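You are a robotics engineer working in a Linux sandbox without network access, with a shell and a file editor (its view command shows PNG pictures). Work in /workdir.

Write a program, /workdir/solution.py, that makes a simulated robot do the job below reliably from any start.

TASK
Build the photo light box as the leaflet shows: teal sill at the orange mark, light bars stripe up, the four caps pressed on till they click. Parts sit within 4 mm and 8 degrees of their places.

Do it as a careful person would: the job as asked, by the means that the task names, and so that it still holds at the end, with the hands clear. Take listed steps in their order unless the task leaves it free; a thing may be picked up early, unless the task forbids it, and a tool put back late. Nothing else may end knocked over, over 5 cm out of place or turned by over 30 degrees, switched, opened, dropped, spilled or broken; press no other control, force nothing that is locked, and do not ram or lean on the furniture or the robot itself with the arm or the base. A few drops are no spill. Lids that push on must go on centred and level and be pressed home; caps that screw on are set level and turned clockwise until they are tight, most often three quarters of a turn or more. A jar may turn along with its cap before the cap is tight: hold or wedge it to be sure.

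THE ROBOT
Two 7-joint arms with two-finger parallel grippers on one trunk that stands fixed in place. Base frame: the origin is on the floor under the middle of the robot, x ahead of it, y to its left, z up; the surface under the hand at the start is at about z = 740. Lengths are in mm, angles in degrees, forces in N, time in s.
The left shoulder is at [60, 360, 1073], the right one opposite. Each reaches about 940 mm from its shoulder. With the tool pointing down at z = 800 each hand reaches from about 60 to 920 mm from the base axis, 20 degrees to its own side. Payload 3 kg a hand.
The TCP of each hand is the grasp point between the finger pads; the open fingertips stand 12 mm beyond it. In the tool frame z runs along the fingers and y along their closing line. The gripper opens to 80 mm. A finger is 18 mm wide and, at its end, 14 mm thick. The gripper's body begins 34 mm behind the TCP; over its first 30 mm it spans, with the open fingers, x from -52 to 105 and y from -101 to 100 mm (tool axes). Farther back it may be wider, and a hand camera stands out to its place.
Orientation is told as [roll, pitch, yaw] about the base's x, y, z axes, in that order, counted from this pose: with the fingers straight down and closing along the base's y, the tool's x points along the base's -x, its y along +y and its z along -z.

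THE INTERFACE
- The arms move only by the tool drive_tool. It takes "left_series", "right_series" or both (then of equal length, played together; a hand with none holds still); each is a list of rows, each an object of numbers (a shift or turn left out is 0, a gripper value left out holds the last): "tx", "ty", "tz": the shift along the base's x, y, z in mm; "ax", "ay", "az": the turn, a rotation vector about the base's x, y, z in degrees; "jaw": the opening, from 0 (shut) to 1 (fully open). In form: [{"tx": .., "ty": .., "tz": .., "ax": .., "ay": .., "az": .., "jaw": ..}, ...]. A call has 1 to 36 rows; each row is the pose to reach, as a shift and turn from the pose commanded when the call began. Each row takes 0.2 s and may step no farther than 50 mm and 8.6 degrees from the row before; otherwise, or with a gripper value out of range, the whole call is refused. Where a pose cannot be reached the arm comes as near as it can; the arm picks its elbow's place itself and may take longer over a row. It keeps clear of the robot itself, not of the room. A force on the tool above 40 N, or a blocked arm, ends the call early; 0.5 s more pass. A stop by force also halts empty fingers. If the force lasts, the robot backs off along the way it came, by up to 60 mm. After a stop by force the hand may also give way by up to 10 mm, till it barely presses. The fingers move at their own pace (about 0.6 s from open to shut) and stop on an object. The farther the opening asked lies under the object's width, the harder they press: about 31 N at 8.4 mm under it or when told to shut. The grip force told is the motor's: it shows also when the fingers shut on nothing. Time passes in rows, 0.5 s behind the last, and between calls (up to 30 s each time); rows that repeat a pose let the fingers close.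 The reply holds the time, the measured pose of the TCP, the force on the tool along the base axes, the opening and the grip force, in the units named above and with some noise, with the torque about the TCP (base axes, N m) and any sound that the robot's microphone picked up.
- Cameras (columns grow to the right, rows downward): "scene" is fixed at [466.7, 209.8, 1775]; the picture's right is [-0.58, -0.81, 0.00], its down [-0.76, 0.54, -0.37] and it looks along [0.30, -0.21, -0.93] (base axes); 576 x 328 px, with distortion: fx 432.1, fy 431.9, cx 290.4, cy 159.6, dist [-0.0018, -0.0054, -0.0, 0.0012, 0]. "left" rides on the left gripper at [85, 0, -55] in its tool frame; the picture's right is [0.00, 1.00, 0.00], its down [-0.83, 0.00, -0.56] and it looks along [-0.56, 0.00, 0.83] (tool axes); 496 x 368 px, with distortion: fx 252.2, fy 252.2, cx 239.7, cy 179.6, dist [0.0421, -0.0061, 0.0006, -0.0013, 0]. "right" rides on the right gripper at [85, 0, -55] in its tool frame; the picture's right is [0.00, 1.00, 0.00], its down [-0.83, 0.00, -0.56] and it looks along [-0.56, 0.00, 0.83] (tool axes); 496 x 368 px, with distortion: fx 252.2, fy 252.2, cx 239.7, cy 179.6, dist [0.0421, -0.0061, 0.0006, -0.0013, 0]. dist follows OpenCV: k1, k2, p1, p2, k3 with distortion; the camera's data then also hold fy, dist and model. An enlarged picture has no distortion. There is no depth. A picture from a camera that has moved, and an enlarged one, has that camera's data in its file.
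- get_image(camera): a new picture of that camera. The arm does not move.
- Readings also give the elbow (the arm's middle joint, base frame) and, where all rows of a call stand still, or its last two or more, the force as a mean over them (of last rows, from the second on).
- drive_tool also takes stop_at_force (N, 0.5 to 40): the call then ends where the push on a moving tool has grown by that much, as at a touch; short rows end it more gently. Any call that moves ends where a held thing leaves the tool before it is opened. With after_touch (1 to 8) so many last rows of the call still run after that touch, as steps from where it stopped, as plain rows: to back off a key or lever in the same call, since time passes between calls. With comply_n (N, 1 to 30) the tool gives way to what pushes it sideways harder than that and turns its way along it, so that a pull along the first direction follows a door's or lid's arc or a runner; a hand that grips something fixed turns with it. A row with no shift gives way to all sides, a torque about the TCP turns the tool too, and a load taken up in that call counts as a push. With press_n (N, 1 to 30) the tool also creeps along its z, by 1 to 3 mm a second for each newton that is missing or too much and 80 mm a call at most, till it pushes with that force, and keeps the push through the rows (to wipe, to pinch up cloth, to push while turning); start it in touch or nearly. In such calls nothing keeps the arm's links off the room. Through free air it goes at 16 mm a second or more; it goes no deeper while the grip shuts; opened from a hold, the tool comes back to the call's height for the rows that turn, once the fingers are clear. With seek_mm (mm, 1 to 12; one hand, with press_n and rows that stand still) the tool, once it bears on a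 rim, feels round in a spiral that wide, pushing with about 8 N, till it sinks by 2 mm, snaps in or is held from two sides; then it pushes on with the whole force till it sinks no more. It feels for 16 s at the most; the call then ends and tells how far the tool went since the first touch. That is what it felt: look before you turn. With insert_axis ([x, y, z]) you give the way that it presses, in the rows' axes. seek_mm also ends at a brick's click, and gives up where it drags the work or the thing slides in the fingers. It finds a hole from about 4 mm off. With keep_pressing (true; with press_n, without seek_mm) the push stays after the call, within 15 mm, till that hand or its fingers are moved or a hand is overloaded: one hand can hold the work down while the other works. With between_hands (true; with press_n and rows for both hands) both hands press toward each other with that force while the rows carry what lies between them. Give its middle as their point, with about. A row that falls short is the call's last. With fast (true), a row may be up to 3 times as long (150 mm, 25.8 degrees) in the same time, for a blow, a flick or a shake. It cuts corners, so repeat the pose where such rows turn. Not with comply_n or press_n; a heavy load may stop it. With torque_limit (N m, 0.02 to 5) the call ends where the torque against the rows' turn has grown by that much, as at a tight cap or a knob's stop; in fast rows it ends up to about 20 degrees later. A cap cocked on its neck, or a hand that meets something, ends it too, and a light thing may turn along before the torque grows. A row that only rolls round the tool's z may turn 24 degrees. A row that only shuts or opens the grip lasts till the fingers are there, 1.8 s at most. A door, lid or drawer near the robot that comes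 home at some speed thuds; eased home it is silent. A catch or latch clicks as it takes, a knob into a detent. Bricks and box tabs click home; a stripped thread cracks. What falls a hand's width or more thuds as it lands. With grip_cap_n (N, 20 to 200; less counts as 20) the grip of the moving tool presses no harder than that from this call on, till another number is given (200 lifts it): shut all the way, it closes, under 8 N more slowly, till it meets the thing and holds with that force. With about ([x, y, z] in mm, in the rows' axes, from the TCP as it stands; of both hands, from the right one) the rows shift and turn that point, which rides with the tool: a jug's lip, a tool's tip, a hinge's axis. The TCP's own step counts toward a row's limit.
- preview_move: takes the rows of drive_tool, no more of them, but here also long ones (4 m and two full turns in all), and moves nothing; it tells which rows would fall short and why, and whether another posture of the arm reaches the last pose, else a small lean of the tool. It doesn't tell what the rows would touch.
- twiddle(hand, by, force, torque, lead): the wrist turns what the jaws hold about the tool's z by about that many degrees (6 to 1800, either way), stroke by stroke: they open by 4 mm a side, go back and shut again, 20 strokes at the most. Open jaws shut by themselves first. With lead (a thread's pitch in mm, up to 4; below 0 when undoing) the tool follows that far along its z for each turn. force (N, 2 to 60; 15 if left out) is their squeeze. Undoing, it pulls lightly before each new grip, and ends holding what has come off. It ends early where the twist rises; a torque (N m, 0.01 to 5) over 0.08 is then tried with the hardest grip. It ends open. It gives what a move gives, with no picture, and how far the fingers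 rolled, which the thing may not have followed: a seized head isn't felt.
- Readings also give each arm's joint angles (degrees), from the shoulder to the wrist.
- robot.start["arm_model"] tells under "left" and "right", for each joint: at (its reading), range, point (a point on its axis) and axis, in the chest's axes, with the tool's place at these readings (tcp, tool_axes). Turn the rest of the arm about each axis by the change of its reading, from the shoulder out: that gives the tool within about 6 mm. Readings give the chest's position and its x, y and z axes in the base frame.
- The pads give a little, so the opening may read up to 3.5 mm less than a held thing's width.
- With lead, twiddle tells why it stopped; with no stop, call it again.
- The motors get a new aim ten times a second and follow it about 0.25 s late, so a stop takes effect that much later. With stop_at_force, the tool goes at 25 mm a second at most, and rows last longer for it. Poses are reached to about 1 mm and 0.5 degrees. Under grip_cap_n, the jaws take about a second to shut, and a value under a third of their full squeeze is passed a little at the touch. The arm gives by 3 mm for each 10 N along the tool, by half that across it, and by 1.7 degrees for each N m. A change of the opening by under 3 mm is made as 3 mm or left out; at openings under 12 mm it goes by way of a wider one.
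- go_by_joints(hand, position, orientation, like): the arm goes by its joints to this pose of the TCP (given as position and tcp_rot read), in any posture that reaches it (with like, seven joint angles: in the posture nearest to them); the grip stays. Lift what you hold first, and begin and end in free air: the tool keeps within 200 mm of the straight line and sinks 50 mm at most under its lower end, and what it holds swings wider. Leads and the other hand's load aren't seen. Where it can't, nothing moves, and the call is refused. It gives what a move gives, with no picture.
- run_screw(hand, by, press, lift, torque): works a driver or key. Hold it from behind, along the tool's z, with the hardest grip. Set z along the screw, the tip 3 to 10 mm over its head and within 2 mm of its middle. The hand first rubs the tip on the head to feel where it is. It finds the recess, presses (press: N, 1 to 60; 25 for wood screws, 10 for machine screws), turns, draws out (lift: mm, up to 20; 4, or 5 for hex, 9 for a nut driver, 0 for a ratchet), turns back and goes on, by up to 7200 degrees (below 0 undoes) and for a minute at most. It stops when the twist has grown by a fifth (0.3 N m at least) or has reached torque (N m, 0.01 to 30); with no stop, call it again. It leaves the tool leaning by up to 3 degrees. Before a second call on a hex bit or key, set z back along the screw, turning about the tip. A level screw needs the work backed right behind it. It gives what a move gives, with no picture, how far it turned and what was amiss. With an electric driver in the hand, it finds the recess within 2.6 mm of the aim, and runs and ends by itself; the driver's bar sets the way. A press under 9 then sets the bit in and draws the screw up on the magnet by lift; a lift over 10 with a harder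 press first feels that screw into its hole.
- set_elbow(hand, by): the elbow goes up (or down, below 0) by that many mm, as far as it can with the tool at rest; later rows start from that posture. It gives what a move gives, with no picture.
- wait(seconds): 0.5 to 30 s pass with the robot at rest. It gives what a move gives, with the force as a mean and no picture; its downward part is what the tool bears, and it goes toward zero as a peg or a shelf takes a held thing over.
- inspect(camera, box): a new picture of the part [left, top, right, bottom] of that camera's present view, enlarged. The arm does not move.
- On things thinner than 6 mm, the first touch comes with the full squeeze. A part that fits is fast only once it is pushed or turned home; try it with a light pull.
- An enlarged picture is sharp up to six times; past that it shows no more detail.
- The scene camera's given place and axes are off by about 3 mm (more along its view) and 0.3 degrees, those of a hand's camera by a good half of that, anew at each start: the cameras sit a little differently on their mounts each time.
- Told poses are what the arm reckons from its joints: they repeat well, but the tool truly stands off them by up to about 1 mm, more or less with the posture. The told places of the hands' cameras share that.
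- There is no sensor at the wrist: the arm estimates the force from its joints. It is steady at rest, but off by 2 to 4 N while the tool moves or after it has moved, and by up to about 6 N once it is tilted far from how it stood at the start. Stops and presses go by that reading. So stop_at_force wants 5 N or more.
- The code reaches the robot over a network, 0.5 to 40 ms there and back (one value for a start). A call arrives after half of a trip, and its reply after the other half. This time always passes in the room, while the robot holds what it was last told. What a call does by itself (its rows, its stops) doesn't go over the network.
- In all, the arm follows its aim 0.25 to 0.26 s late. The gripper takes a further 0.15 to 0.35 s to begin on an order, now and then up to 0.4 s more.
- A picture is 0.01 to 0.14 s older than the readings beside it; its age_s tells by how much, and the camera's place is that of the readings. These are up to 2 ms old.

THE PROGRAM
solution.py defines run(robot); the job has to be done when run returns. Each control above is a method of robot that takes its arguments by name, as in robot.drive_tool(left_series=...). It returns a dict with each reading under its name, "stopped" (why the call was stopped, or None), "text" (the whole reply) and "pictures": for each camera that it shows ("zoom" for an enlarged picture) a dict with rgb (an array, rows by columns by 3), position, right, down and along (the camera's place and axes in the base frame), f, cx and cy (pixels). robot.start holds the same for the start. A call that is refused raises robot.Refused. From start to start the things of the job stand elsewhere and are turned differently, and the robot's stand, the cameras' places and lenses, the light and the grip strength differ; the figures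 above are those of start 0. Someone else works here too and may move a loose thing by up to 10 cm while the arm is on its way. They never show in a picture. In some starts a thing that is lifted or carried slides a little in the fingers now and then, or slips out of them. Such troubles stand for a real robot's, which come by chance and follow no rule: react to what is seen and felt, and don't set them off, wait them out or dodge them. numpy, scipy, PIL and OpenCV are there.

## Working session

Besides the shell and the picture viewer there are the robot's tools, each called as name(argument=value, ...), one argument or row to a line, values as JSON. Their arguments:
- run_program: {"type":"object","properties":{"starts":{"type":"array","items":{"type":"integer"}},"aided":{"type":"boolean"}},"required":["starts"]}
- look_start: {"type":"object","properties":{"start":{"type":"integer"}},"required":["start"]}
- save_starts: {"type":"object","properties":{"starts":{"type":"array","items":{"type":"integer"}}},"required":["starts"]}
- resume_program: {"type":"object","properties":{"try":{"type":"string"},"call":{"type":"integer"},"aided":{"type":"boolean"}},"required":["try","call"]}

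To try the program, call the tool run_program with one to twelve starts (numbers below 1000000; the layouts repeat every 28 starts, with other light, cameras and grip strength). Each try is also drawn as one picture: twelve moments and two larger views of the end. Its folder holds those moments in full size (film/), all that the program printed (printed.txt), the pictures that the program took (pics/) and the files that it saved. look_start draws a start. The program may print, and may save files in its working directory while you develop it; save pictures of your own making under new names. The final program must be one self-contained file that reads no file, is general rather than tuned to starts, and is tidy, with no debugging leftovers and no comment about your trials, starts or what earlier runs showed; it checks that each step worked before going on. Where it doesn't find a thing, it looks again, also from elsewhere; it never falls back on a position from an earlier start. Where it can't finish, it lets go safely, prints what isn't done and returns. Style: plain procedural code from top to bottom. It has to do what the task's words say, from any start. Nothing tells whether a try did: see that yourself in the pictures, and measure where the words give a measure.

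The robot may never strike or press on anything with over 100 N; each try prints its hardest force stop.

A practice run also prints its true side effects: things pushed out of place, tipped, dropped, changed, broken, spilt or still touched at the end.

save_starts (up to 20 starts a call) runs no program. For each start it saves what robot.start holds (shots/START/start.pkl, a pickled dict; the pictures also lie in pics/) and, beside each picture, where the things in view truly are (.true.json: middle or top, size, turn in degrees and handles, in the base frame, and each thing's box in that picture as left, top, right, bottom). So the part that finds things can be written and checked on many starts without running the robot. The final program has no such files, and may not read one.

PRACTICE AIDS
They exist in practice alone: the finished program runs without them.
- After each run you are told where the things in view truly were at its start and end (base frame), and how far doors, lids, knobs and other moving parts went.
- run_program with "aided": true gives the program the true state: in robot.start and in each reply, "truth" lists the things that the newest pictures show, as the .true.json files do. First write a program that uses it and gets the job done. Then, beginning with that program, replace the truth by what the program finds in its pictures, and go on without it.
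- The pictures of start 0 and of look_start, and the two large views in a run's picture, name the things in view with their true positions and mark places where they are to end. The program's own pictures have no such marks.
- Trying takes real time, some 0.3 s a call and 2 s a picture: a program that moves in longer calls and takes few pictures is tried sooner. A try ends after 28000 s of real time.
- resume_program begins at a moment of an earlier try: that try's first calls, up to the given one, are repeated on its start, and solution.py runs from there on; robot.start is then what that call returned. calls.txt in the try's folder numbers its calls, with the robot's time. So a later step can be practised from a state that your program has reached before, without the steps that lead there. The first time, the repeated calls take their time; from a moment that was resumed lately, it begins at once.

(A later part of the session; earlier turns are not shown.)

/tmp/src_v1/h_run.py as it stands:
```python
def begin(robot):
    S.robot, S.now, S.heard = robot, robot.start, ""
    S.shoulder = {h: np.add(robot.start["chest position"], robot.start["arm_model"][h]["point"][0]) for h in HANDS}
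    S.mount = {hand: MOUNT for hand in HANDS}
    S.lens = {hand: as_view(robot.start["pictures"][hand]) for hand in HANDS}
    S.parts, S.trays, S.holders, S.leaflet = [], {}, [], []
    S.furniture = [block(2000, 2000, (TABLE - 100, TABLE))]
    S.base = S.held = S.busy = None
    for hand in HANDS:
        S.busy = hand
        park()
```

```bash
cd /workdir; cat src/g_build.py src/h_run.py
```

```text
# ---------------------------------------------------------------- measuring a part from close by

def landmarks(part):
    """A few points on the part that a picture of it should show."""
    if part.kind == "post" and part.place is not None:
        return put(part.at, corners([block(9, 9, (SHOULDER - 15, SHOULDER)), block(4, 4, (POST_LENGTH,) * 2)]))
    return put(part.at, corners(KINDS[part.kind].solids))


def look(hand, part, margin=8):
    return picture(hand, [part], landmarks(part), margin)


def measure(part, views, spread, search):
    """The part's pose from pictures of it, and the share of its edges that agree."""
    pivot = pose((0 if part.kind in SLABS else KINDS[part.kind].grip_height) * UP)
    return fit(views, KINDS[part.kind].outline, part.at, spread, search, pivot)


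def near_tip(part):
    """The tip of the held part that is nearest to the hand's camera."""
    return max(KINDS[part.kind].tips, key=lambda tip: put(part.in_hand, tip)[0])


def upper_corner(part):
    return near_tip(part) + 2 * KINDS[part.kind].solids[0][1][2] * UP


def measure_in_hand(hand, slides=(2,), swings=(0,)):
    """Finds how the held part sits between the pads: as before, or slid down and swung by about these amounts."""
    part, kind = S.held, KINDS[S.held.kind]
    guesses = [raised(tool(hand) @ pose(PAD * UP, (0, swing, 0)) @ pose(-PAD * UP) @ part.in_hand, -slide)
               for slide in slides for swing in swings]
    views = [picture(hand, [part], np.vstack([corners(moved(T, kind.solids)) for T in guesses]), 9)]
    if part.kind in SLABS:
        views.append(picture(hand, [part], put(guesses[0], [near_tip(part), upper_corner(part)]), 8))
    elif part.kind == "post":
        views.append(picture(hand, [part], np.array(guesses)[:, :3, 3], 22))
    elif part.kind == "roof":
        views.append(picture(hand, [part], corners(moved(guesses[0], kind.solids[1:])), 9))
    T, pivot = views[0]["tool"], inv(part.in_hand) @ pose(PAD * UP)
    pivot = pose(pivot[:3, 3], (0, 0, yaw_of(pivot)))
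    spin = 1.5 if part.kind == "roof" else 0.3
    snug = (0.9, 0.3, 0.6, 0.4, 0.4, spin) if part.kind in SLABS else (0.3, 0.3, 0.3, 0.4, 0.4, spin)
    wide = (1, 0.4, 6, 0.4, 0.4 if part.kind in SLABS else 5, spin)
    at, support = fit(views, kind.outline, T @ part.in_hand, snug, snug, pivot)
    slid, better = max((fit(views, kind.outline, guess, wide, wide, pivot) for guess in guesses), key=lambda f: f[1])
    part.in_hand = inv(T) @ (slid if better > support + 0.1 else at)


def follow_slide(hand, slides=(0,)):
    """Finds by which of these amounts the held plate has slid down, and tells whether it still hangs level.

    Its foot is hard to see over the box, so this goes by its upper corner or, where that does not show, its upper edge.
    """
    part, corner = S.held, upper_corner(S.held)
    poses = [raised(tool(hand) @ part.in_hand, -slide) for slide in slides]
    view = picture(hand, [part], np.array([put(T, corner) for T in poses]), 7)
    end = fixed([line(corner - (0, 1.2, 0), corner + (0, 1.2, 0), 20)])
    seen = np.minimum([fit([view], end, T, (0.4, 0.3, 0.4, 0, 0, 0))[1] for T in poses], 0.6)
    if seen.max() > 0.45:
        part.in_hand = inv(tool(hand)) @ poses[seen.argmax()]
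        return True
    top = fixed([rectangle(69.45, 1.5, corner[2], (100, 20), 0.4)])
    view = picture(hand, [part], put(poses[0], [corner * (0.72, 1, 1)]), 11)
    at, support = fit([view], top, poses[0], (0.2, 0.3, 0.2, 0, 10, 0), (0, 0.5, 0, 0, 20, 0),
                      pose(put(inv(part.in_hand), PAD * UP)))
    return support > 0.4 and abs(turn_of(inv(poses[0]) @ at)[1]) < 6


def squared_up(in_hand, name):
    """How a part that stands so between the open pads will sit once they have shut on it."""
    pads, across = pose(PAD * UP), in_hand[1, :3]
    is_round = KINDS[name].turns == 24 or name == "roof"
    flat_side = unit(across * ((1, 1, 0) if is_round else np.abs(across) == np.abs(across).max()))
    turn = np.degrees(np.cross(in_hand[:3, :3] @ flat_side, (0, 1, 0)))
    in_hand = pads @ pose(turn=turn) @ inv(pads) @ in_hand
    return pose((0, -(in_hand @ KINDS[name].solids[0][0])[1, 3], 0)) @ in_hand


# ---------------------------------------------------------------- taking a part and letting go of it

def close_in(hand, goal, out=UP):
    """Brings the open fingers round what they are to take; tells whether they got there."""
    follow(hand, [raised(goal, 45, out), raised(goal, 20, out)], 20)
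    align(hand, raised(goal, 20, out), [PAD * UP], 0.6)
    stopped = shift(hand, goal[:3, 3] - tool(hand)[:3, 3], 4, stop_at_force=10)
    return not stopped or norm((goal - tool(hand))[:3, 3]) < 2.5


def reach_for(hand, part, reach, out, width):
    """Looks at the part from close by, twice, and brings the fingers round it."""
    if S.busy == hand and twisted(hand):
        park(hand)
    set_opening(hand, width)
    stand = raised(part.at @ reach, 60, out)
    travel(hand, viewpoint(hand, stand, landmarks(part), [part], part.at if part.kind in SLABS else None))
    first = look(hand, part, 10)
    at, support = measure(part, [first], part.spread, part.spread)
    if support < 0.45:
        raise missing(part)
    part.at = at
    if not close_in(hand, at @ reach, out):
        raise missing(part)
    second, spread = look(hand, part), np.r_[1.5, 1.5, 1.5, part.spread[3:] / 6]
    if measure(part, [second], spread, spread)[1] < 0.3:
        raise missing(part)
    part.at = part.origin = measure(part, [first, second], spread, spread)[0]


def take(hand, part):
    """Shuts the fingers on the part between them and lifts it a little."""
    set_opening(hand, 0)
    part.in_hand = squared_up(inv(tool(hand)) @ part.at, part.kind)
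    S.held = part
    if opening(hand) > thickness(part, part.in_hand) + 6 or not holding(hand) or shift(hand, 30 * UP, 4, stop_at_force=25):
        let_go(hand)
        raise missing(part)


def fetch(plan):
    hand, part = plan.hand, plan.part
    part.at = part.at @ plan.pick_turn
    reach_for(hand, part, grip_of(plan.way, plan.skew), way_out(part.at @ plan.way.pads), open_width(part.kind, plan.skew))
    take(hand, part)
    measure_in_hand(hand)


def let_go(hand):
    part, S.held = S.held, None
    part.at = tool(hand) @ part.in_hand
    set_opening(hand, max(open_width(part.kind), opening(hand) + 8))


def lower(hand, depth, force):
    """Goes straight down by that much, slowly at both ends; tells whether something stopped it."""
    start = tool(hand)
    slow = np.arange(1, min(depth, 9), 1.0)
    end = np.arange(depth, max(depth - 7, slow.max(initial=0)), -1.0)[::-1]
    depths = np.r_[slow, np.arange(slow.max(initial=0) + 4, end.min(initial=depth), 4.0), end]
    return drive(hand, [raised(start, -d) for d in depths], stop_at_force=force)


def set_down(hand, at):
    """Sets the held part down at that pose, away from the box, and lets go of it."""
    part = S.held
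    travel(hand, raised(at, 35) @ inv(part.in_hand))
    lower(hand, 38, 6)
    let_go(hand)
    part.origin, part.lost = at, True
    shift(hand, 70 * UP, 10)


def grip_afresh(plan):
    """Stands the held plate on a tray, lets it settle between the fingers and takes it as planned."""
    hand, part, reach = plan.hand, plan.part, grip_of(plan.way)
    spot, cost = free_spot(hand, part, [reach, inv(part.in_hand)], room=30)
    if not np.isfinite(cost):
        return
    travel(hand, raised(spot, 45) @ inv(part.in_hand))
    lower(hand, 50, 6)
    part.at, S.held = spot, None
    for _ in range(3):
        spot = part.at
        set_opening(hand, 11)
        follow(hand, [spot @ reach], 8)
        align(hand, spot @ reach, [PAD * UP], 1)
        set_opening(hand, 0)
        at, support = measure(part, [look(hand, part, 25)], (12, 1, 1, 0.5, 0.2, 0.5), (25, 1.5, 1, 0, 0, 0))
        part.at = spot @ pose(((inv(spot) @ at)[0, 3] * (support > 0.45), 0, 0))
        if norm((part.at - spot)[:3, 3]) < 3:
            break
    take(hand, part)
    measure_in_hand(hand)


# ---------------------------------------------------------------- getting a fallen plate or beam back

def meeting(giver, held, taken):
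    """Where to hold a part for the other hand, so that both tools lean alike toward each other; and what it costs."""
    at, a, b = np.eye(4), held[:3, 2], taken[:3, 2]
    at[:3, :3] = Rotation.align_vectors([unit(np.array([0.3, 0, -1])), (0, -SIDE[giver], 0)],
                                        [unit(a + b), unit(a - b)])[0].as_matrix()
    middle = np.r_[np.clip(S.base.at[0, 3], 450, 660), np.clip(S.held.origin[1, 3], -120, 120), TABLE + 310]
    at[:3, 3] = middle - put(at, (held + taken)[:3, 3] / 2)
    hand = PALM + finger_solids(50)
    gap = gaps(*arm_boxes(giver, (at @ held)[None], hand), moved(at @ taken, hand))[0]
    cost = strain(giver, (at @ held)[None], (0,))[0] + strain(other_hand(giver), (at @ taken)[None], (0,))[0]
    return at, cost - a @ b + (30 - gap) / 5 if gap > 8 else np.inf


def withdraw(hand):
    set_opening(hand, 45)
    shift(hand, -70 * tool(hand)[:3, 2], 12)
    park(hand)


def hand_over(grip):
    """Passes the held part to the other hand, which takes it with that grip."""
    giver, taker, part = S.busy, other_hand(S.busy), S.held
    held, width = inv(part.in_hand), thickness(part, inv(grip)) + 24
    travel(giver, meeting(giver, held, grip)[0] @ held)
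    part.at = tool(giver) @ part.in_hand
    set_opening(taker, width)
    follow(taker, [max((part.at @ grip @ pose((0, 45 * s, -80)) for s in SIGNS), key=lambda T: T[2, 3] - T[0, 3])], 42)
    rest()
    spread = (4, 1, 5, 1 if part.kind in SLABS else 8, 6, 1)
    at, support = fit([look(taker, part, 20)], KINDS[part.kind].outline, part.at, spread, spread, held @ pose(PAD * UP))
    part.at = at if support > 0.45 else part.at
    follow(taker, [part.at @ grip @ pose(-45 * UP)], 20)
    if not drive(taker, between(taker, tool(taker), part.at @ grip, 5), stop_at_force=14):
        set_opening(taker, 0)
    if opening(taker) > width - 12 or not holding(taker, inv(grip)):
        raise Trouble(f"the {taker} hand did not get hold of the {part.kind}")
    part.in_hand, S.busy = squared_up(inv(tool(taker)) @ part.at, part.kind), taker
    withdraw(giver)


def same_poses(name):
    """The turns of a plate or a beam that leave it as it was."""
    middle = KINDS[name].solids[0][0]
    turns = [(0, 0, 0), (0, 0, 180)] + [(180, 0, 0), (0, 180, 0)] * (name != "bar")
    return [middle @ pose(turn=turn) @ inv(middle) for turn in turns]


def turn_upright(hand):
    """Has the other hand hold the part by an end or a corner and roll it, and takes it back by its upper side."""
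    part, half = S.held, KINDS[S.held.kind].solids[0][1]
    ends = [grip_of(SimpleNamespace(pads=frame @ pose((s * (length - 16), 0, height - 10 - 6 * abs(s))), lean=45 * s))
            for frame, (length, width, height) in sides_of(part.kind) if width == half.min() and height == half.max()
            for s in (SIGNS if length > 20 else (0,))]
    upper = grip_of(SimpleNamespace(pads=pose(KINDS[part.kind].grip_height * UP), lean=0))
    options = list(product(ends, [turn @ upper for turn in same_poses(part.kind)]))
    costs = [meeting(hand, inv(part.in_hand), end)[1] + meeting(other_hand(hand), end, grip)[1] for end, grip in options]
    if not np.isfinite(min(costs)):
        raise Trouble(f"the hands cannot turn the {part.kind} over")
    for grip in options[np.argmin(costs)]:
        hand_over(grip)


def salvage(plan):
    """Takes a plate or a beam as it lies and gets it upright between the fingers."""
    hand, part, way = plan.hand, plan.part, plan.way
    reach_for(hand, part, grip_of(way), way_out(part.at @ way.pads), way.opening)
    if way.rise > 2:
        set_opening(hand, 0)
        shift(hand, way.rise * UP, 2, stop_at_force=25)
        pads = way.edge @ pose((PAD_TIP - way.depth - 2) * UP)
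        part.at = tool(hand) @ inv(grip_of(SimpleNamespace(pads=pads, lean=way.lean)))
    take(hand, part)
    if not way.upright:
        turn_upright(hand)
    part.in_hand = max((part.in_hand @ turn for turn in same_poses(part.kind)), key=lambda T: np.trace(T @ DOWN))
    part.at = tool(hand) @ part.in_hand
    if part.kind in SLABS:
        S.plan = plan.then
        grip_afresh(S.plan)
    else:
        plan.spot = free_spot(hand, part, [inv(part.in_hand)])[0]


# ---------------------------------------------------------------- the base

def arms_at_roof():
    """For each hand, the boxes of its arm in all the ways in which it reaches the roof."""
    arms = []
    for hand in S.hands:
        tools = np.array([loose("roof")[0].at @ flat((0, 0, 0), yaw) @ grip_of(way)
                          for way in ways_to_hold(hand, "roof") for yaw in (0, 180)])
        arms.append(arm_boxes(hand, tools[np.isfinite(strain(hand, tools, (0,)))], PALM))
    return arms


def working_spot():
    """Where between the trays the hands reach the base well, and the finished box does not bar the way to the roof."""
    room = part_solids([S.base]) + [solid for name, tray in S.trays.items()
                                    for solid in moved(tray, [block(TRAYS[name]["x"], TRAYS[name]["y"], (-8, 20))])]
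    shifts = put(S.bench, [(x, y, 0) for x in range(-200, 151, 5) for y in range(-100, 101, 5)]) - S.bench[:3, 3]
    cost = 0.02 * norm(shifts) ** 2
    for name, weight in (("rail", 2), ("bar", 1)):
        away = S.base.at[:3, 3] + shifts - S.shoulder[nearest_hand(tray_middle(name))]
        cost += weight * np.maximum(norm(away[:, :2]) - 690, 0) ** 2
    arms, best = arms_at_roof(), None
    for by in shifts[np.argsort(cost)]:
        at, way = pose(by) @ S.base.at, np.array([[pose(t * by + 16 * UP) @ S.base.at] for t in (0.3, 0.6, 1)])
        along = put(inv(S.bench) @ at, corners([block(95, 95, 0)]))[:, 0]
        if not by.any() or (gaps(way, np.array([[95.0, 95, 16]]), room).min() > 12
                            and along.min() > S.front - 20 and along.max() < S.back + 15):
            best = at if best is None else best
            if any((gaps(*arm, moved(at, [block(88, 88, (0, 172))])) > 12).any() for arm in arms):
                return at
    return best


def measure_base(hand, turn=3):
    """Measures the base anew; gives its pose as this hand sees it from where it stands."""
    at, support = measure(S.base, [look(hand, S.base)], (2, 2, 1.5, 0.3, 0.3, 0.5), (6, 6, 2, 0, 0, turn))
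    if support < 0.4:
        raise missing(S.base)
    S.base.at = flat(at[:3, 3], yaw_of(at))
    return at


def draw_base_near():
    """Slides the bare base by its peg to where both hands can work on it."""
    way = (working_spot() - S.base.at)[:3, 3]
    if norm(way) < 15:
        return
    hand = nearest_hand(S.base.at[:3, 3])
    ways = ways_to_hold(hand, "base")
    facing = flat((0, 0, 0), heading(hand, S.base.at[:3, 3]) - yaw_of(S.base.at))
    tools = np.array([facing @ grip_of(way) for way in ways])
    cost = strain(hand, S.base.at @ tools, (0, 60)) + crowding(hand, S.base, S.base.at @ tools, (0,))
    if not np.isfinite(cost.min()):
        return
    reach = tools[(cost + [way.cost for way in ways]).argmin()]
    set_opening(hand, 26)
    travel(hand, raised(S.base.at @ reach, 90))
    measure_base(hand)
    if not close_in(hand, S.base.at @ reach):
        raise missing(S.base)
    set_opening(hand, 0)
    if opening(hand) < 5:
        raise missing(S.base)
    shift(hand, 3 * UP, 2)
    start = tool(hand)[:3, 3]
    for _ in range(4):
        if not shift(hand, start + way - tool(hand)[:3, 3], 2.5, stop_at_force=16):
            break
    S.base.at = pose((tool(hand)[:3, 3] - start) * (1, 1, 0)) @ S.base.at
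    set_opening(hand, 26)
    shift(hand, 120 * UP, 25)
    rest()
    measure_base(hand, turn=10)


# ---------------------------------------------------------------- putting a part in its place

NUDGES = [(0, 0, 0), (0, 0, 0), (0.8, 0.6, 0), (-0.8, -0.6, 0), (0.8, -0.6, 0), (-0.8, 0.6, 0)]


def measure_placed(hand, parts, near):
    """Measures parts of the box anew, from two sides."""
    points, views = np.vstack([landmarks(part) for part in parts]), []
    for shun in (False, True):
        travel(hand, viewpoint(hand, near, points, parts, shun=tool(hand) if shun else None))
        rest()
        views.append([look(hand, part) for part in parts])
    for part, both in zip(parts, zip(*views)):
        at, support = measure(part, both, (2, 2, 1.5, 0.5, 0.5, 1), (4, 4, 2, 0, 0, 1.5 * (part.kind in BEAMS)))
        if support < 0.3:
            raise missing(S.base)
        part.at = at


def measure_opening(hand):
    """Looks at the rails and bars between which the roof is to go."""
    over = drawn_in(hand, flat(S.base.at[:3, 3], heading(hand, S.base.at[:3, 3])) @ pose((-30, 0, 290)) @ DOWN)
    travel(hand, over)
    set_opening(hand, 80)
    measure_placed(hand, placed(*BEAMS), over)


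def find_place(hand, name, place, hover):
    """Looks at what the part is to meet and gives its place in the room."""
    if name == "roof":
        beams = placed(*BEAMS)
        errors = [inv(S.base.at @ beam.place) @ beam.at for beam in beams]
        off = sum(error[1, 3] * beam.at[:3, 1] for error, beam in zip(errors, beams)) / 2
        return pose(off * (1, 1, 0)) @ S.base.at @ flat((0, 0, 0), np.mean([yaw_of(e) for e in errors])) @ place
    if name in ("plinth", "post"):
        rim = put(S.base.at @ pose(place[:3, 3] * (1, 1, 0)), SOCKET_EDGES[:, :3] - (PITCH, PITCH, 0))
        rim = rim if name == "post" else put(S.base.at, all_round(SOCKET_EDGES)[::4, :3])
        travel(hand, viewpoint(hand, hover, rim, [S.base]))
        rest()
        base = measure_base(hand)
        if name == "plinth":
            return S.base.at @ place
        guess = base @ pose((place[0, 3] - PITCH, place[1, 3] - PITCH, 0))
        at, support = fit([picture(hand, [S.base], rim, 12)], fixed([SOCKET_EDGES]), guess, (1.5, 1.5, 0, 0, 0, 0),
                          (2, 2, 0, 0, 0, 0))
        mouth = put(at if support > 0.6 else guess, (PITCH, PITCH, DECK))
        return flat(mouth - SOCKET_DEPTH * UP, yaw_of(base @ place))
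    posts = [min(placed("post"), key=lambda post: norm(post.place[:2, 3] - tip[:2]))
             for tip in put(place, KINDS[name].tips)]
    measure_placed(hand, posts, hover)
    seen = np.array([put(post.at, SHOULDER * UP) for post in posts])
    meant = np.array([put(S.base.at @ post.place, SHOULDER * UP) for post in posts])
    a, b = meant - meant.mean(0), seen - seen.mean(0)
    turn = np.degrees(np.arctan2(np.cross(a, b)[:, 2].sum(), dot(a[:, :2], b[:, :2]).sum()))
    return flat(seen.mean(0), turn) @ pose(-meant.mean(0)) @ S.base.at @ place


def heights_over(hand, target):
    """How high the held part's tips still are over their places."""
    return put(inv(target) @ tool(hand) @ S.held.in_hand, KINDS[S.held.kind].tips)[:, 2]


def press_cap(hand, target):
    """Pushes on till the cap is heard to snap, or bears a firm push at its full depth."""
    before = S.now[hand + "_force"][2]
    for _ in range(14):
        if any("snap" in sound or "click" in sound for sound in S.heard):
            return True
        if S.now[hand + "_force"][2] - min(before, 0) > 28 or drive(hand, [raised(tool(hand), -1.5)] * 2):
            break
    return heights_over(hand, target).mean() < 0.3


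def insert(plan, target):
    """Lowers the held part from over its place into it; tells whether it went all the way."""
    hand, part, name = plan.hand, plan.part, plan.part.kind
    if name in SLABS and not follow_slide(hand, np.arange(0, 18, 1.5)) and plan.tries < 3:
        return False
    tips = put(part.in_hand, KINDS[name].tips)
    if name in SLABS:
        align(hand, raised(target, ENTRY[name] + 32) @ inv(part.in_hand), tips, 0.5)
        if lower(hand, 28, 7):
            return False
    align(hand, raised(target, ENTRY[name] + 4) @ inv(part.in_hand), tips, 0.3)
    if name in SLABS:
        lower(hand, 19, 8)
        if plan.tries < 4 and not follow_slide(hand):
            return False
    S.heard = []
    for force in (8, 13):
        lower(hand, heights_over(hand, target).mean() + (0 if plan.fall else 3) - plan.fall, force)
        if not plan.fall + 2.5 < heights_over(hand, target).mean() < ENTRY[name] - (1 if name == "cap" else 3):
            break
    if name == "cap":
        if heights_over(hand, target).mean() > 4.5:
            act("drive_tool", **{hand + "_series": [{}] * 2}, press_n=12, seek_mm=3, insert_axis=[0, 0, -1])
        return heights_over(hand, target).mean() < 4.5 and press_cap(hand, target)
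    return heights_over(hand, target).mean() < plan.fall + (15 if name in SLABS + ("post",) else 2.5 if name == "roof" else 4)


def in_place(hand, part):
    """Whether a part that was let go is seen where it belongs, from here or from farther off."""
    for again in (False, True):
        if again:
            travel(hand, viewpoint(hand, raised(tool(hand), 30), landmarks(part), [part],
                                   part.at if part.kind in SLABS else None))
        rest()
        at, support = measure(part, [look(hand, part)], (2, 2, 2, 1, 1, 1), (2, 2, 4, 1, 1, 1))
        if support > 0.38 and norm(put(inv(part.at) @ at, KINDS[part.kind].tips) - KINDS[part.kind].tips).max() < 4 + 3 * again:
            return True
    return False


def seat(plan):
    hand, part, name = plan.hand, plan.part, plan.part.kind
    hover = raised(S.base.at @ plan.place, hover_height(name)) @ inv(part.in_hand)
    target = find_place(hand, name, plan.place, hover)
    aim = target @ pose(NUDGES[plan.tries % len(NUDGES)])
    aside = 0.3 * (S.base.at - aim)[:3, 3] * (1, 1, 0) * (name == "post")
    travel(hand, pose(aside) @ raised(aim, hover_height(name)) @ inv(part.in_hand))
    if name not in SLABS:
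        measure_in_hand(hand, (5, 14) if name == "post" else (2,), (0, -8, 8) if plan.tries else (0,))
    plan.tries += 1
    if not insert(plan, aim):
        shift(hand, (hover_height(name) - heights_over(hand, target).mean()) * UP, 8)
        if name in SLABS:
            grip_afresh(plan)
        raise Trouble(f"the {name} did not go in")
    let_go(hand)
    part.at, part.place = target, plan.place
    shift(hand, 70 * UP, 15)
    if not in_place(hand, part):
        part.place = None
        raise missing(part)


# ---------------------------------------------------------------- the job

def begin(robot):
    S.robot, S.now, S.heard, S.attempt = robot, robot.start, [], 0
    S.shoulder = {h: np.add(robot.start["chest position"], robot.start["arm_model"][h]["point"][0]) for h in HANDS}
    S.hands, S.mount = HANDS, {hand: MOUNT for hand in HANDS}
    S.lens = {hand: as_view(robot.start["pictures"][hand]) for hand in HANDS}
    S.parts, S.trays, S.holders, S.leaflet = [], {}, [], []
    S.furniture = [block(2000, 2000, (TABLE - 100, TABLE))]
    S.base = S.held = S.busy = S.plan = None


def park_both():
    for hand in sorted(HANDS, key=lambda hand: hand != S.busy):
        S.busy = hand
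        park(hand)


def back_off():
    """After a mishap: notes a part that is gone from the fingers, and lifts the hand clear."""
    hand = S.busy
    if hand is None:
        return
    act("wait", seconds=1.5)
    if S.held and not holding(hand):
        S.held.lost = True
        let_go(hand)
    elif not S.held and opening(hand) < 15:
        set_opening(hand, 26)
    if norm((tool(other_hand(hand)) - parking(other_hand(hand)))[:3, 3]) > 30:
        withdraw(other_hand(hand))
    if tool(hand)[2, 3] < TABLE + 280:
        shift(hand, (40 if S.held else 90) * UP, 8, stop_at_force=25)


def persist(step, *arguments):
    """Does a step; after a mishap it backs off, looks for the base if that has moved, and tries again."""
    for S.attempt in range(8):
        try:
            if S.attempt:
                back_off()
            if S.base and S.base.lost:
                find_base_again()
            return step(*arguments)
        except Trouble as trouble:
            print(f"Trying again: {trouble}.")
            last = trouble
    raise last


def install(name, place):
    """Fills one place with a part of that kind."""
    for _ in range(5):
        if not S.held:
            for part in loose(name):
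                if part.lost:
                    find_again(part)
            if name == "plinth":
                draw_base_near()
            S.plan = choose(loose(name), place)
            if name == "roof":
                measure_opening(S.plan.hand)
            S.plan.action(S.plan)
        if S.plan.place is not None:
            return seat(S.plan)
        set_down(S.busy, S.plan.spot)
    raise Trouble(f"the {name} does not stay upright")


def retire():
    """Puts back what is still in the hand and takes the hands out of the way."""
    if S.held:
        set_down(S.busy, S.held.origin)
    park_both()


def run(robot):
    begin(robot)
    try:
        persist(park_both)
        persist(survey)
        for hand in S.hands:
            persist(calibrate, hand)
        for name in TRAYS:
            persist(take_stock, name)
        for name, places in STEPS:
            for place in sorted(places, key=lambda place: -norm((S.base.at @ place)[:2, 3])):
                persist(install, name, place)
        print("The light box is built.")
    except Trouble as trouble:
        left = [name for name, places in STEPS if len(placed(name)) < len(places)]
        print(f"Stopped, as {trouble}. Not yet in place: {', '.join(left)}.")
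    try:
        persist(retire)
    except Trouble as trouble:
        print(f"The hands could not be taken out of the way: {trouble}.")
```

```bash
cd /workdir; cat src/a_geom.py src/b_parts.py src/c_fit.py
```

```text
from itertools import product
from types import SimpleNamespace

import cv2
import numpy as np
from scipy.optimize import least_squares
from scipy.spatial.transform import Rotation

# ---------------------------------------------------------------- poses and solids
# A pose is a 4 x 4 matrix. A solid is (pose of its middle, half sizes, whether it is round).

UP = np.array([0.0, 0.0, 1.0])


def pose(place=(0, 0, 0), turn=(0, 0, 0)):
    T = np.eye(4)
    T[:3, :3] = cv2.Rodrigues(np.radians(np.array(turn, float)))[0]
    T[:3, 3] = place
    return T


def flat(place, yaw=0.0):
    return pose(place, (0, 0, yaw))


def raised(T, height, way=UP):
    T = np.array(T)
    T[..., :3, 3] += height * way
    return T


def inv(T):
    return np.linalg.inv(T)


def put(T, points):
    return np.asarray(points, float) @ T[:3, :3].T + T[:3, 3]


def turn_of(T):
    return Rotation.from_matrix(T[:3, :3]).as_rotvec(degrees=True)


def yaw_of(T):
    return np.degrees(np.arctan2(T[1, 0], T[0, 0]))


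def tilt_of(T):
    return np.degrees(np.arccos(np.clip(T[2, 2], -1, 1)))


def norm(v):
    return np.linalg.norm(v, axis=-1)


def unit(v):
    return v / np.maximum(norm(v), 1e-9)[..., None]


def dot(a, b):
    return (a * b).sum(-1, keepdims=True)


def wrap(angle):
    return (angle + 180) % 360 - 180


def block(x, y, z):
    """A box from its three ranges; a single number stands for a range about zero."""
    ends = np.array([(-r, r) if np.isscalar(r) else sorted(r) for r in (x, y, z)], float)
    return pose(ends.mean(1)), (ends[:, 1] - ends[:, 0]) / 2, False


def drum(radius, z):
    return block(radius, radius, z)[:2] + (True,)


def moved(T, solids):
    return [(T @ at, half, is_round) for at, half, is_round in solids]


def gaps(poses, halves, solids):
    """For each set of boxes (poses: sets x boxes x 4 x 4), its least gap to the solids, up to 30 mm."""
    least = np.full(len(poses), 30.0)
    if not solids:
        return least
    others, sizes = np.array([s[0] for s in solids]), np.array([s[1] for s in solids])
    extent = np.einsum("pbij,bj->pbi", np.abs(poses[..., :3, :3]), halves)[:, :, None]
    extent = extent + np.einsum("sij,sj->si", np.abs(others[:, :3, :3]), sizes)
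    apart = poses[:, :, None, :3, 3] - others[:, :3, 3]
    p, b, s = np.nonzero((np.abs(apart) - extent).max(-1) < 30)
    mine, theirs = poses[p, b, :3, :3].transpose(0, 2, 1), others[s, :3, :3].transpose(0, 2, 1)
    axes = np.concatenate([mine, theirs, np.cross(mine[:, :, None], theirs[:, None]).reshape(-1, 9, 3)], 1)
    axes = axes / np.maximum(norm(axes), 1e-3)[..., None]
    gap = np.abs(axes @ apart[p, b, s][..., None]) - np.abs(axes @ mine.transpose(0, 2, 1)) @ halves[b][..., None]
    gap -= np.abs(axes @ theirs.transpose(0, 2, 1)) @ sizes[s][..., None]
    np.minimum.at(least, p, gap[..., 0].max(1, initial=-99))
    return least


def hidden(eye, points, solids, grow):
    """Which of the points lie behind one of the solids, grown by that much."""
    out = np.zeros(len(points), bool)
    for at, half, is_round in solids:
        start = (eye - at[:3, 3]) @ at[:3, :3]
        way = (points - eye) @ at[:3, :3] + 1e-9
        ends = np.stack([(-half - grow - start) / way, (half + grow - start) / way])
        enter, leave = ends.min(0).max(1), ends.max(0).min(1)
        if is_round:
            a, b = (way[:, :2] ** 2).sum(1), way[:, :2] @ start[:2]
            root = np.sqrt(np.maximum(b * b - a * (start[:2] @ start[:2] - (half[0] + grow) ** 2), 0))
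            enter, leave = np.maximum(enter, (-b - root) / a), np.minimum(leave, (-b + root) / a)
        out |= np.maximum(enter, 0) < np.minimum(leave, 1)
    return out


# ---------------------------------------------------------------- the kit
# Each part has its origin in the middle of its underside, z up and x along its length. An outline gives,
# for an eye in that frame, rows of (edge point, edge direction) and the solids that may hide them.

TABLE = 740.0
FELT = TABLE + 8
DECK = 32.0             # the top of the base
PITCH = 75.0            # from the middle of the base to a socket, along each side
SHOULDER = 131.7        # the length of a post without its pin
POST_LENGTH = 159.0
SOCKET_DEPTH = 26.0
POST_TOP = DECK - SOCKET_DEPTH + SHOULDER
SIGNS = (-1, 1)


def line(a, b, count):
    a, b = np.array(a, float), np.array(b, float)
    return np.c_[a + (b - a) * (np.arange(count)[:, None] + 0.5) / count, np.tile(unit(b - a), (count, 1))]


def rectangle(x, y, z, counts, trim, middle=(0, 0)):
    rows = np.vstack([line((trim - x, s * y, z), (x - trim, s * y, z), counts[0]) for s in SIGNS]
                     + [line((s * x, trim - y, z), (s * x, y - trim, z), counts[1]) for s in SIGNS])
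    return rows + np.r_[middle, 0, 0, 0, 0]


def ring(radius, z, count, x=0.0):
    t = np.arange(count) * 2 * np.pi / count
    return np.c_[x + radius * np.cos(t), radius * np.sin(t), np.full(count, z), -np.sin(t), np.cos(t), 0 * t]


def flanks(radius, z, count, eye):
    """The two lines along which the eye sees an upright cylinder end."""
    angles = np.arctan2(eye[1], eye[0]) + np.arccos(radius / max(norm(eye[:2]), radius)) * np.array(SIGNS)
    return np.vstack([line((x, y, z[0]), (x, y, z[1]), count)
                      for x, y in zip(radius * np.cos(angles), radius * np.sin(angles))])


def all_round(rows):
    return np.vstack([np.c_[put(T, rows[:, :3]), put(T, rows[:, 3:])]
                      for T in (flat((0, 0, 0), yaw) for yaw in (0, 90, 180, 270))])


def fixed(rows, solids=()):
    return lambda eye: (np.vstack(rows), solids)


def facing(rim, eye):
    """Which points of a rectangle about the origin lie over a side that the eye sees."""
    return dot(rim[:, :2] * (1 - np.abs(rim[:, 3:5])), eye[:2] - rim[:, :2])[:, 0] > 0


SOCKET_EDGES = rectangle(9.5, 9.5, DECK, (8, 8), 1.2, (PITCH, PITCH))
BASE_EDGES = [all_round(SOCKET_EDGES), line((-87.1, -48, DECK), (-87.1, 48, DECK), 20),
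              *(line((-93.5, s * 49.75, DECK), (-88, s * 49.75, DECK), 3) for s in SIGNS)]
POST_EDGES = all_round(np.vstack(
    [line((9, 9, 3), (9, 9, SHOULDER - 2), 30), line((4.5, -1.8, SHOULDER), (4.5, 1.8, SHOULDER), 3)]
    + [rows for s in SIGNS for rows in (line((9, s * 2.3, 3), (9, s * 2.3, SHOULDER - 2), 16),
                                        line((9, s * 2.8, SHOULDER), (9, s * 8.5, SHOULDER), 5),
                                        line((5, s * 2.3, SHOULDER), (8.5, s * 2.3, SHOULDER), 3),
                                        line((9, s * 2.8, 0), (9, s * 8.5, 0), 6))]))
POST_BODY = [block((i * 2.3, i * 9), (j * 2.3, j * 9), (0, SHOULDER)) for i in SIGNS for j in SIGNS] + [
    block(4.5, 4.5, (0, SHOULDER)), drum(4, (SHOULDER, POST_LENGTH - 2.3))]


def base_outline(eye):
    rim = rectangle(95, 95, DECK, (36, 36), 9)
    return np.vstack(BASE_EDGES + [rim[~facing(rim, eye)]]), ()


def pin_outline(eye):
    return np.vstack([ring(1.75, POST_LENGTH, 8), ring(4, POST_LENGTH - 2.3, 20),
                      flanks(4, (SHOULDER + 2, POST_LENGTH - 3), 9, eye)]), POST_BODY


def post_outline(eye):
    return np.vstack([POST_EDGES, pin_outline(eye)[0]]), POST_BODY


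def round_outline(radius, top_radius, foot, rim, top, hole=4.5):
    return lambda eye: (np.vstack([ring(top_radius, top, 36), ring(radius, rim, 36), ring(radius, foot, 36),
                                   ring(hole, foot, 24), flanks(radius, (foot + 1, rim - 1), 6, eye)]),
                        [drum(radius, (foot, rim))])


def slab_outline(height):
    return fixed([rectangle(69.45, 1.5, z, (24, 30), 0.4) for z in (0, height)]
                 + [line((i * 69.45, j * 1.5, 1), (i * 69.45, j * 1.5, height - 1), 14) for i in SIGNS for j in SIGNS],
                 [block(69.45, 1.5, (0, height))])


def beam_outline(height, above=(), below=()):
    """The edges of the face that the eye sees, with the marks on it; from the side, also the other face's near edge."""
    def outline(eye):
        z, marks = (height, above) if eye[2] > height / 2 else (0, below)
        rows = [rectangle(87, 11, z, (36, 8), 4), ring(4.7, z, 20, PITCH), ring(4.7, z, 20, -PITCH), *marks]
        if abs(eye[1]) > 1.5 * abs(eye[2]):
            rows.append(line((-83, 11 * np.sign(eye[1]), height - z), (83, 11 * np.sign(eye[1]), height - z), 36))
        return np.vstack(rows), ()
    return outline


def plinth_outline(eye):
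    return np.vstack([ring(24, 22, 48), ring(26, 22, 48), ring(27, 0, 48), flanks(27, (1, 20), 6, eye)]), [drum(26.8, (0, 21))]


def roof_outline(eye):
    rows, knob = round_outline(11, 9.1, 14, 23.7, 26)(eye)
    rim = rectangle(84, 62, 8, (30, 24), 2)
    rim[facing(rim, eye), 2] = 5
    return np.vstack([rim, rows[36:]]), knob


def kind(outline, solids, width, grip_height, turns, rest, tips):
    """width and grip_height: where the pads take it; turns: how many turns about z look alike;
    rest: its height on the tray; tips: its points that have to meet something."""
    return SimpleNamespace(outline=outline, solids=solids, width=width, grip_height=grip_height, turns=turns,
                           rest=rest, tips=np.array(tips, float))


MIDDLE, ENDS, HOLES = [(0, 0, 0)], [(-69.5, 0, 0), (69.5, 0, 0)], [(-PITCH, 0, 0), (PITCH, 0, 0)]
KINDS = dict(
    base=kind(base_outline, [block(95, 95, (0, DECK)), drum(5, (DECK, 44))], 10, 42, 1, TABLE, MIDDLE),
    plinth=kind(plinth_outline, [drum(27, (0, 22))], 54, 15, 24, FELT, MIDDLE),
    post=kind(post_outline, [block(9, 9, (0, SHOULDER)), drum(4, (SHOULDER, POST_LENGTH))], 18, 125, 4, FELT, MIDDLE),
    backdrop=kind(slab_outline(105), [block(69.5, 1.5, (0, 105))], 3, 95, 2, FELT, ENDS),
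    diffuser=kind(slab_outline(105), [block(69.5, 1.5, (0, 105))], 3, 95, 2, FELT, ENDS),
    sill=kind(slab_outline(28), [block(69.5, 1.5, (0, 28))], 3, 19, 2, FELT, ENDS),
    rail=kind(beam_outline(8), [block(87, 11, (0, 8))], 22, 4, 2, FELT + 8, HOLES),
    bar=kind(beam_outline(10, [rectangle(40.1, 3, 10, (16, 4), 0.7)], [rectangle(58, 6, 0, (20, 4), 0.7)]),
             [block(87, 11, (0, 10))], 22, 5, 2, FELT + 8, HOLES),
    cap=kind(round_outline(9, 7, 0.2, 12, 14), [drum(9, (0, 14))], 18, 10, 24, FELT, MIDDLE),
    roof=kind(roof_outline, [block(84, 62, (5, 8)), drum(11, (8, 26))], 22, 20, 2, FELT,
              [(-84, 0, 0), (84, 0, 0)]))
SLABS = ("backdrop", "diffuser", "sill")
BEAMS = ("rail", "bar")

# The two trays, each named for the parts in its first two rests. x runs from the first rest to the back.
TRAYS = dict(
    rail=dict(x=(-20, 290), y=(-173, 107), loose=dict(plinth=1),
              holds=[("rail", 0, 0), ("rail", 52, 0), ("sill", 100.4, 21), ("diffuser", 150.4, 21),
                     ("diffuser", 205.4, 21), ("backdrop", 260.4, 21), ("post", 190, -146), ("post", 260, -146)]),
    bar=dict(x=(-20, 290), y=(-140, 140), loose=dict(cap=4, roof=1),
             holds=[("bar", 0, 0), ("bar", 52, 0), ("post", 190, 112), ("post", 260, 112)]))


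def holder_solids(name):
    if name == "post":
        return [block(15, 15, (0, 17))]
    if name in SLABS:
        return [block((s * 38, s * 53), 8, (0, 11)) for s in SIGNS]
    return [block((s * 38, s * 54), 10, (0, 8)) for s in SIGNS]


# The leaflet's steps: each kind of part and its places. The base's x runs from the orange mark to the back.
CORNERS = [(i * PITCH, j * PITCH) for i in SIGNS for j in SIGNS]
STEPS = [("plinth", [flat((0, 0, DECK))]),
         ("post", [flat((x, y, DECK - SOCKET_DEPTH)) for x, y in CORNERS]),
         ("backdrop", [flat((PITCH, 0, DECK), 90)]),
         ("diffuser", [flat((0, s * PITCH, DECK)) for s in SIGNS]),
         ("sill", [flat((-PITCH, 0, DECK), 90)]),
         ("rail", [flat((0, s * PITCH, POST_TOP)) for s in SIGNS]),
         ("bar", [flat((s * PITCH, 0, POST_TOP + 8), 90) for s in SIGNS]),
         ("cap", [flat((x, y, POST_TOP + 18)) for x, y in CORNERS]),
         ("roof", [flat((0, 0, POST_TOP + 3), 90)])]


# ---------------------------------------------------------------- fitting edges to pictures

def project(view, points):
    q = (np.asarray(points, float) - view["eye"][:3, 3]) @ view["eye"][:3, :3]
    depth = np.maximum(q[..., 2], 1e-3)
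    x, y = np.clip(q[..., 0] / depth, -3, 3), np.clip(q[..., 1] / depth, -3, 3)
    if view["dist"] is not None:
        k1, k2, p1, p2, k3 = view["dist"]
        r = np.minimum(x * x + y * y, 2)
        s = 1 + r * (k1 + r * (k2 + r * k3))
        x, y = x * s + 2 * p1 * x * y + p2 * (r + 2 * x * x), y * s + p1 * (r + 2 * y * y) + 2 * p2 * x * y
    return np.stack([x * view["f"] + view["cx"], y * view["f"] + view["cy"]], -1)


def inside(view, pixels, border):
    size = np.array(view["image"].shape[1::-1])
    return ((pixels > border) & (pixels < size - 1 - border)).all(-1)


def sample(image, pixels):
    pixels = pixels.astype(np.float32)
    return cv2.remap(image, pixels[..., 0], pixels[..., 1], cv2.INTER_LINEAR, borderMode=cv2.BORDER_REPLICATE)


def slopes(view, blur):
    """The picture's colour gradients along its rows and columns at that scale."""
    blur = round(float(np.clip(blur, 0.7, 5)) * 2 + 0.01) / 2
    if blur not in view:
        image = cv2.GaussianBlur(view["image"], (0, 0), blur)
        view[blur] = [cv2.Sobel(image, cv2.CV_32F, a, 1 - a, ksize=1) * (blur + 0.5) for a in (1, 0)]
    return view[blur]


def edge_strength(view, blur, pixels, across):
    """The step in colour at these pixels, taken across each point's edge."""
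    gx, gy = slopes(view, blur)
    return norm(sample(gx, pixels) * across[:, None, None, 0] + sample(gy, pixels) * across[:, None, None, 1])


def edge_points(view, outline, T):
    """The visible points of an outline: their pixels, normals and motion with the pose."""
    eye = view["eye"][:3, 3]
    rows, own = outline(put(inv(T), eye))
    world = put(T, rows[:, :3])
    pixels = project(view, world)
    keep = inside(view, pixels, 4)
    keep[keep] = ~(hidden(eye, world[keep], moved(T, own), -0.2) | hidden(eye, world[keep], view["cover"], 0.8))
    rows, pixels = rows[keep], pixels[keep]
    along = project(view, put(T, rows[:, :3] + 0.01 * rows[:, 3:])) - pixels
    along /= np.maximum(norm(along), 1e-9)[:, None]
    motion = np.stack([project(view, put(T @ pose(d[:3], d[3:]), rows[:, :3])) - pixels
                       for d in 0.01 * np.eye(6)], -1) * 100
    scale = view["f"] / np.median(norm(world[keep] - eye)) if keep.any() else 1.0
    return dict(view=view, rows=rows, pixels=pixels, along=along, across=along[:, ::-1] * (-1, 1), motion=motion, scale=scale)


def nearest_edges(points, reach):
    """For each point, how far across its edge the picture's edge lies, and how clear that is."""
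    reach = max(reach * points["scale"], 2.0)
    steps = np.arange(-np.ceil(reach) - 1, np.ceil(reach) + 1.1, 0.5)
    line = points["pixels"][:, None] + steps[None, :, None] * points["across"][:, None]
    stride = max(0.4 * points["scale"], 1.0) * points["along"][:, None]
    strength = sum(edge_strength(points["view"], 0.12 * points["scale"], line + k * stride, points["across"])
                   for k in (-1, 0, 1)) / 3
    before, middle, after = strength[:, :-2], strength[:, 1:-1], strength[:, 2:]
    merit = np.sqrt(middle) * ((middle >= before) & (middle > after)) / (1 + (steps[1:-1] / reach) ** 2)
    pick = np.arange(len(merit)), merit.argmax(1)
    bend = np.minimum(before[pick] - 2 * middle[pick] + after[pick], -1e-6)
    offset = steps[1:-1][pick[1]] + 0.25 * np.clip((before[pick] - after[pick]) / bend, -1, 1)
    return offset, np.clip((middle[pick] - 6) / 24, 0, 1) * (merit[pick] > 0)


def refine(views, outline, guess, spread, change, reaches):
    """Improves a change of pose by robust least squares; also gives the share of edges that agree."""
    for reach in reaches:
        normal = np.diag(1 / np.maximum(spread, 1e-4) ** 2)
        pull = -normal @ change
        weight = count = 0.0
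        for view in views:
            points = edge_points(view, outline, guess @ pose(change[:3], change[3:]))
            if not len(points["pixels"]):
                continue
            offset, clear = nearest_edges(points, reach)
            slope = np.einsum("ni,nij->nj", points["across"], points["motion"])
            noise = max(0.5, 0.12 * points["scale"])
            w = clear / (1 + (offset / max(noise, 0.35 * reach * points["scale"])) ** 2) / (2.5 * noise) ** 2
            normal += slope.T @ (slope * w[:, None])
            pull += slope.T @ (offset * w)
            weight += (clear * np.exp(-0.5 * (offset / (1.8 * noise)) ** 2)).sum()
            count += len(offset)
        change = change + np.linalg.solve(normal, pull)
    return change, weight / max(count, 12, 25 * len(views) - 25)


def about(outline, pivot):
    """The same outline, told in a frame that stands at the pivot."""
    back = inv(pivot)

    def turned(eye):
        rows, solids = outline(put(pivot, eye))
        return np.c_[put(back, rows[:, :3]), rows[:, 3:] @ back[:3, :3].T], moved(back, solids)
    return turned


def fit(views, outline, guess, spread, search=None, pivot=np.eye(4)):
    """The pose near a guess at which an outline matches the pictures best.

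    spread: how far the guess may be off (mm and degrees, in the pivot's axes); search: the same for a wider,
    coarse search that comes first. Gives the pose and the share of edges that agree.
    """
    spread, outline, guess = np.array(spread, float), about(outline, pivot), guess @ pivot
    starts = [np.zeros(6)]
    if search is not None:
        search = np.array(search, float)
        sets = [p for p in (edge_points(v, outline, guess) for v in views) if len(p["pixels"])]
        random = np.random.default_rng(0)
        tries, size = random.uniform(-1, 1, (3000, 6)) * search, search / 8
        for blur in (0.7, 0.4, 0.25):
            score = np.zeros(len(tries))
            for p in sets:
                some = slice(None, None, len(p["pixels"]) // 120 + 1)
                pixels = p["pixels"][some, None] + np.einsum("nij,kj->nki", p["motion"][some], tries)
                strength = edge_strength(p["view"], blur * p["scale"], pixels, p["across"][some])
                score += (strength / (strength + 40)).sum(0) * some.step
            starts = []
            for candidate in tries[np.argsort(-score)[:400]]:
                if len(starts) < 5 and all((np.abs(candidate - s) > search / 6).any() for s in starts):
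                    starts.append(candidate)
            tries = np.repeat(starts, 200, 0) + random.normal(size=(200 * len(starts), 6)) * size
            size = size / 2.5
        spread = np.maximum(spread, search)
    results = [refine(views, outline, guess, spread, s, (1.2, 0.8, 0.6)) for s in starts]
    change = max(results, key=lambda r: r[1])[0]
    change, support = refine(views, outline, guess, spread, change, (0.5, 0.4, 0.4))
    return guess @ pose(change[:3], change[3:]) @ inv(pivot), support
```

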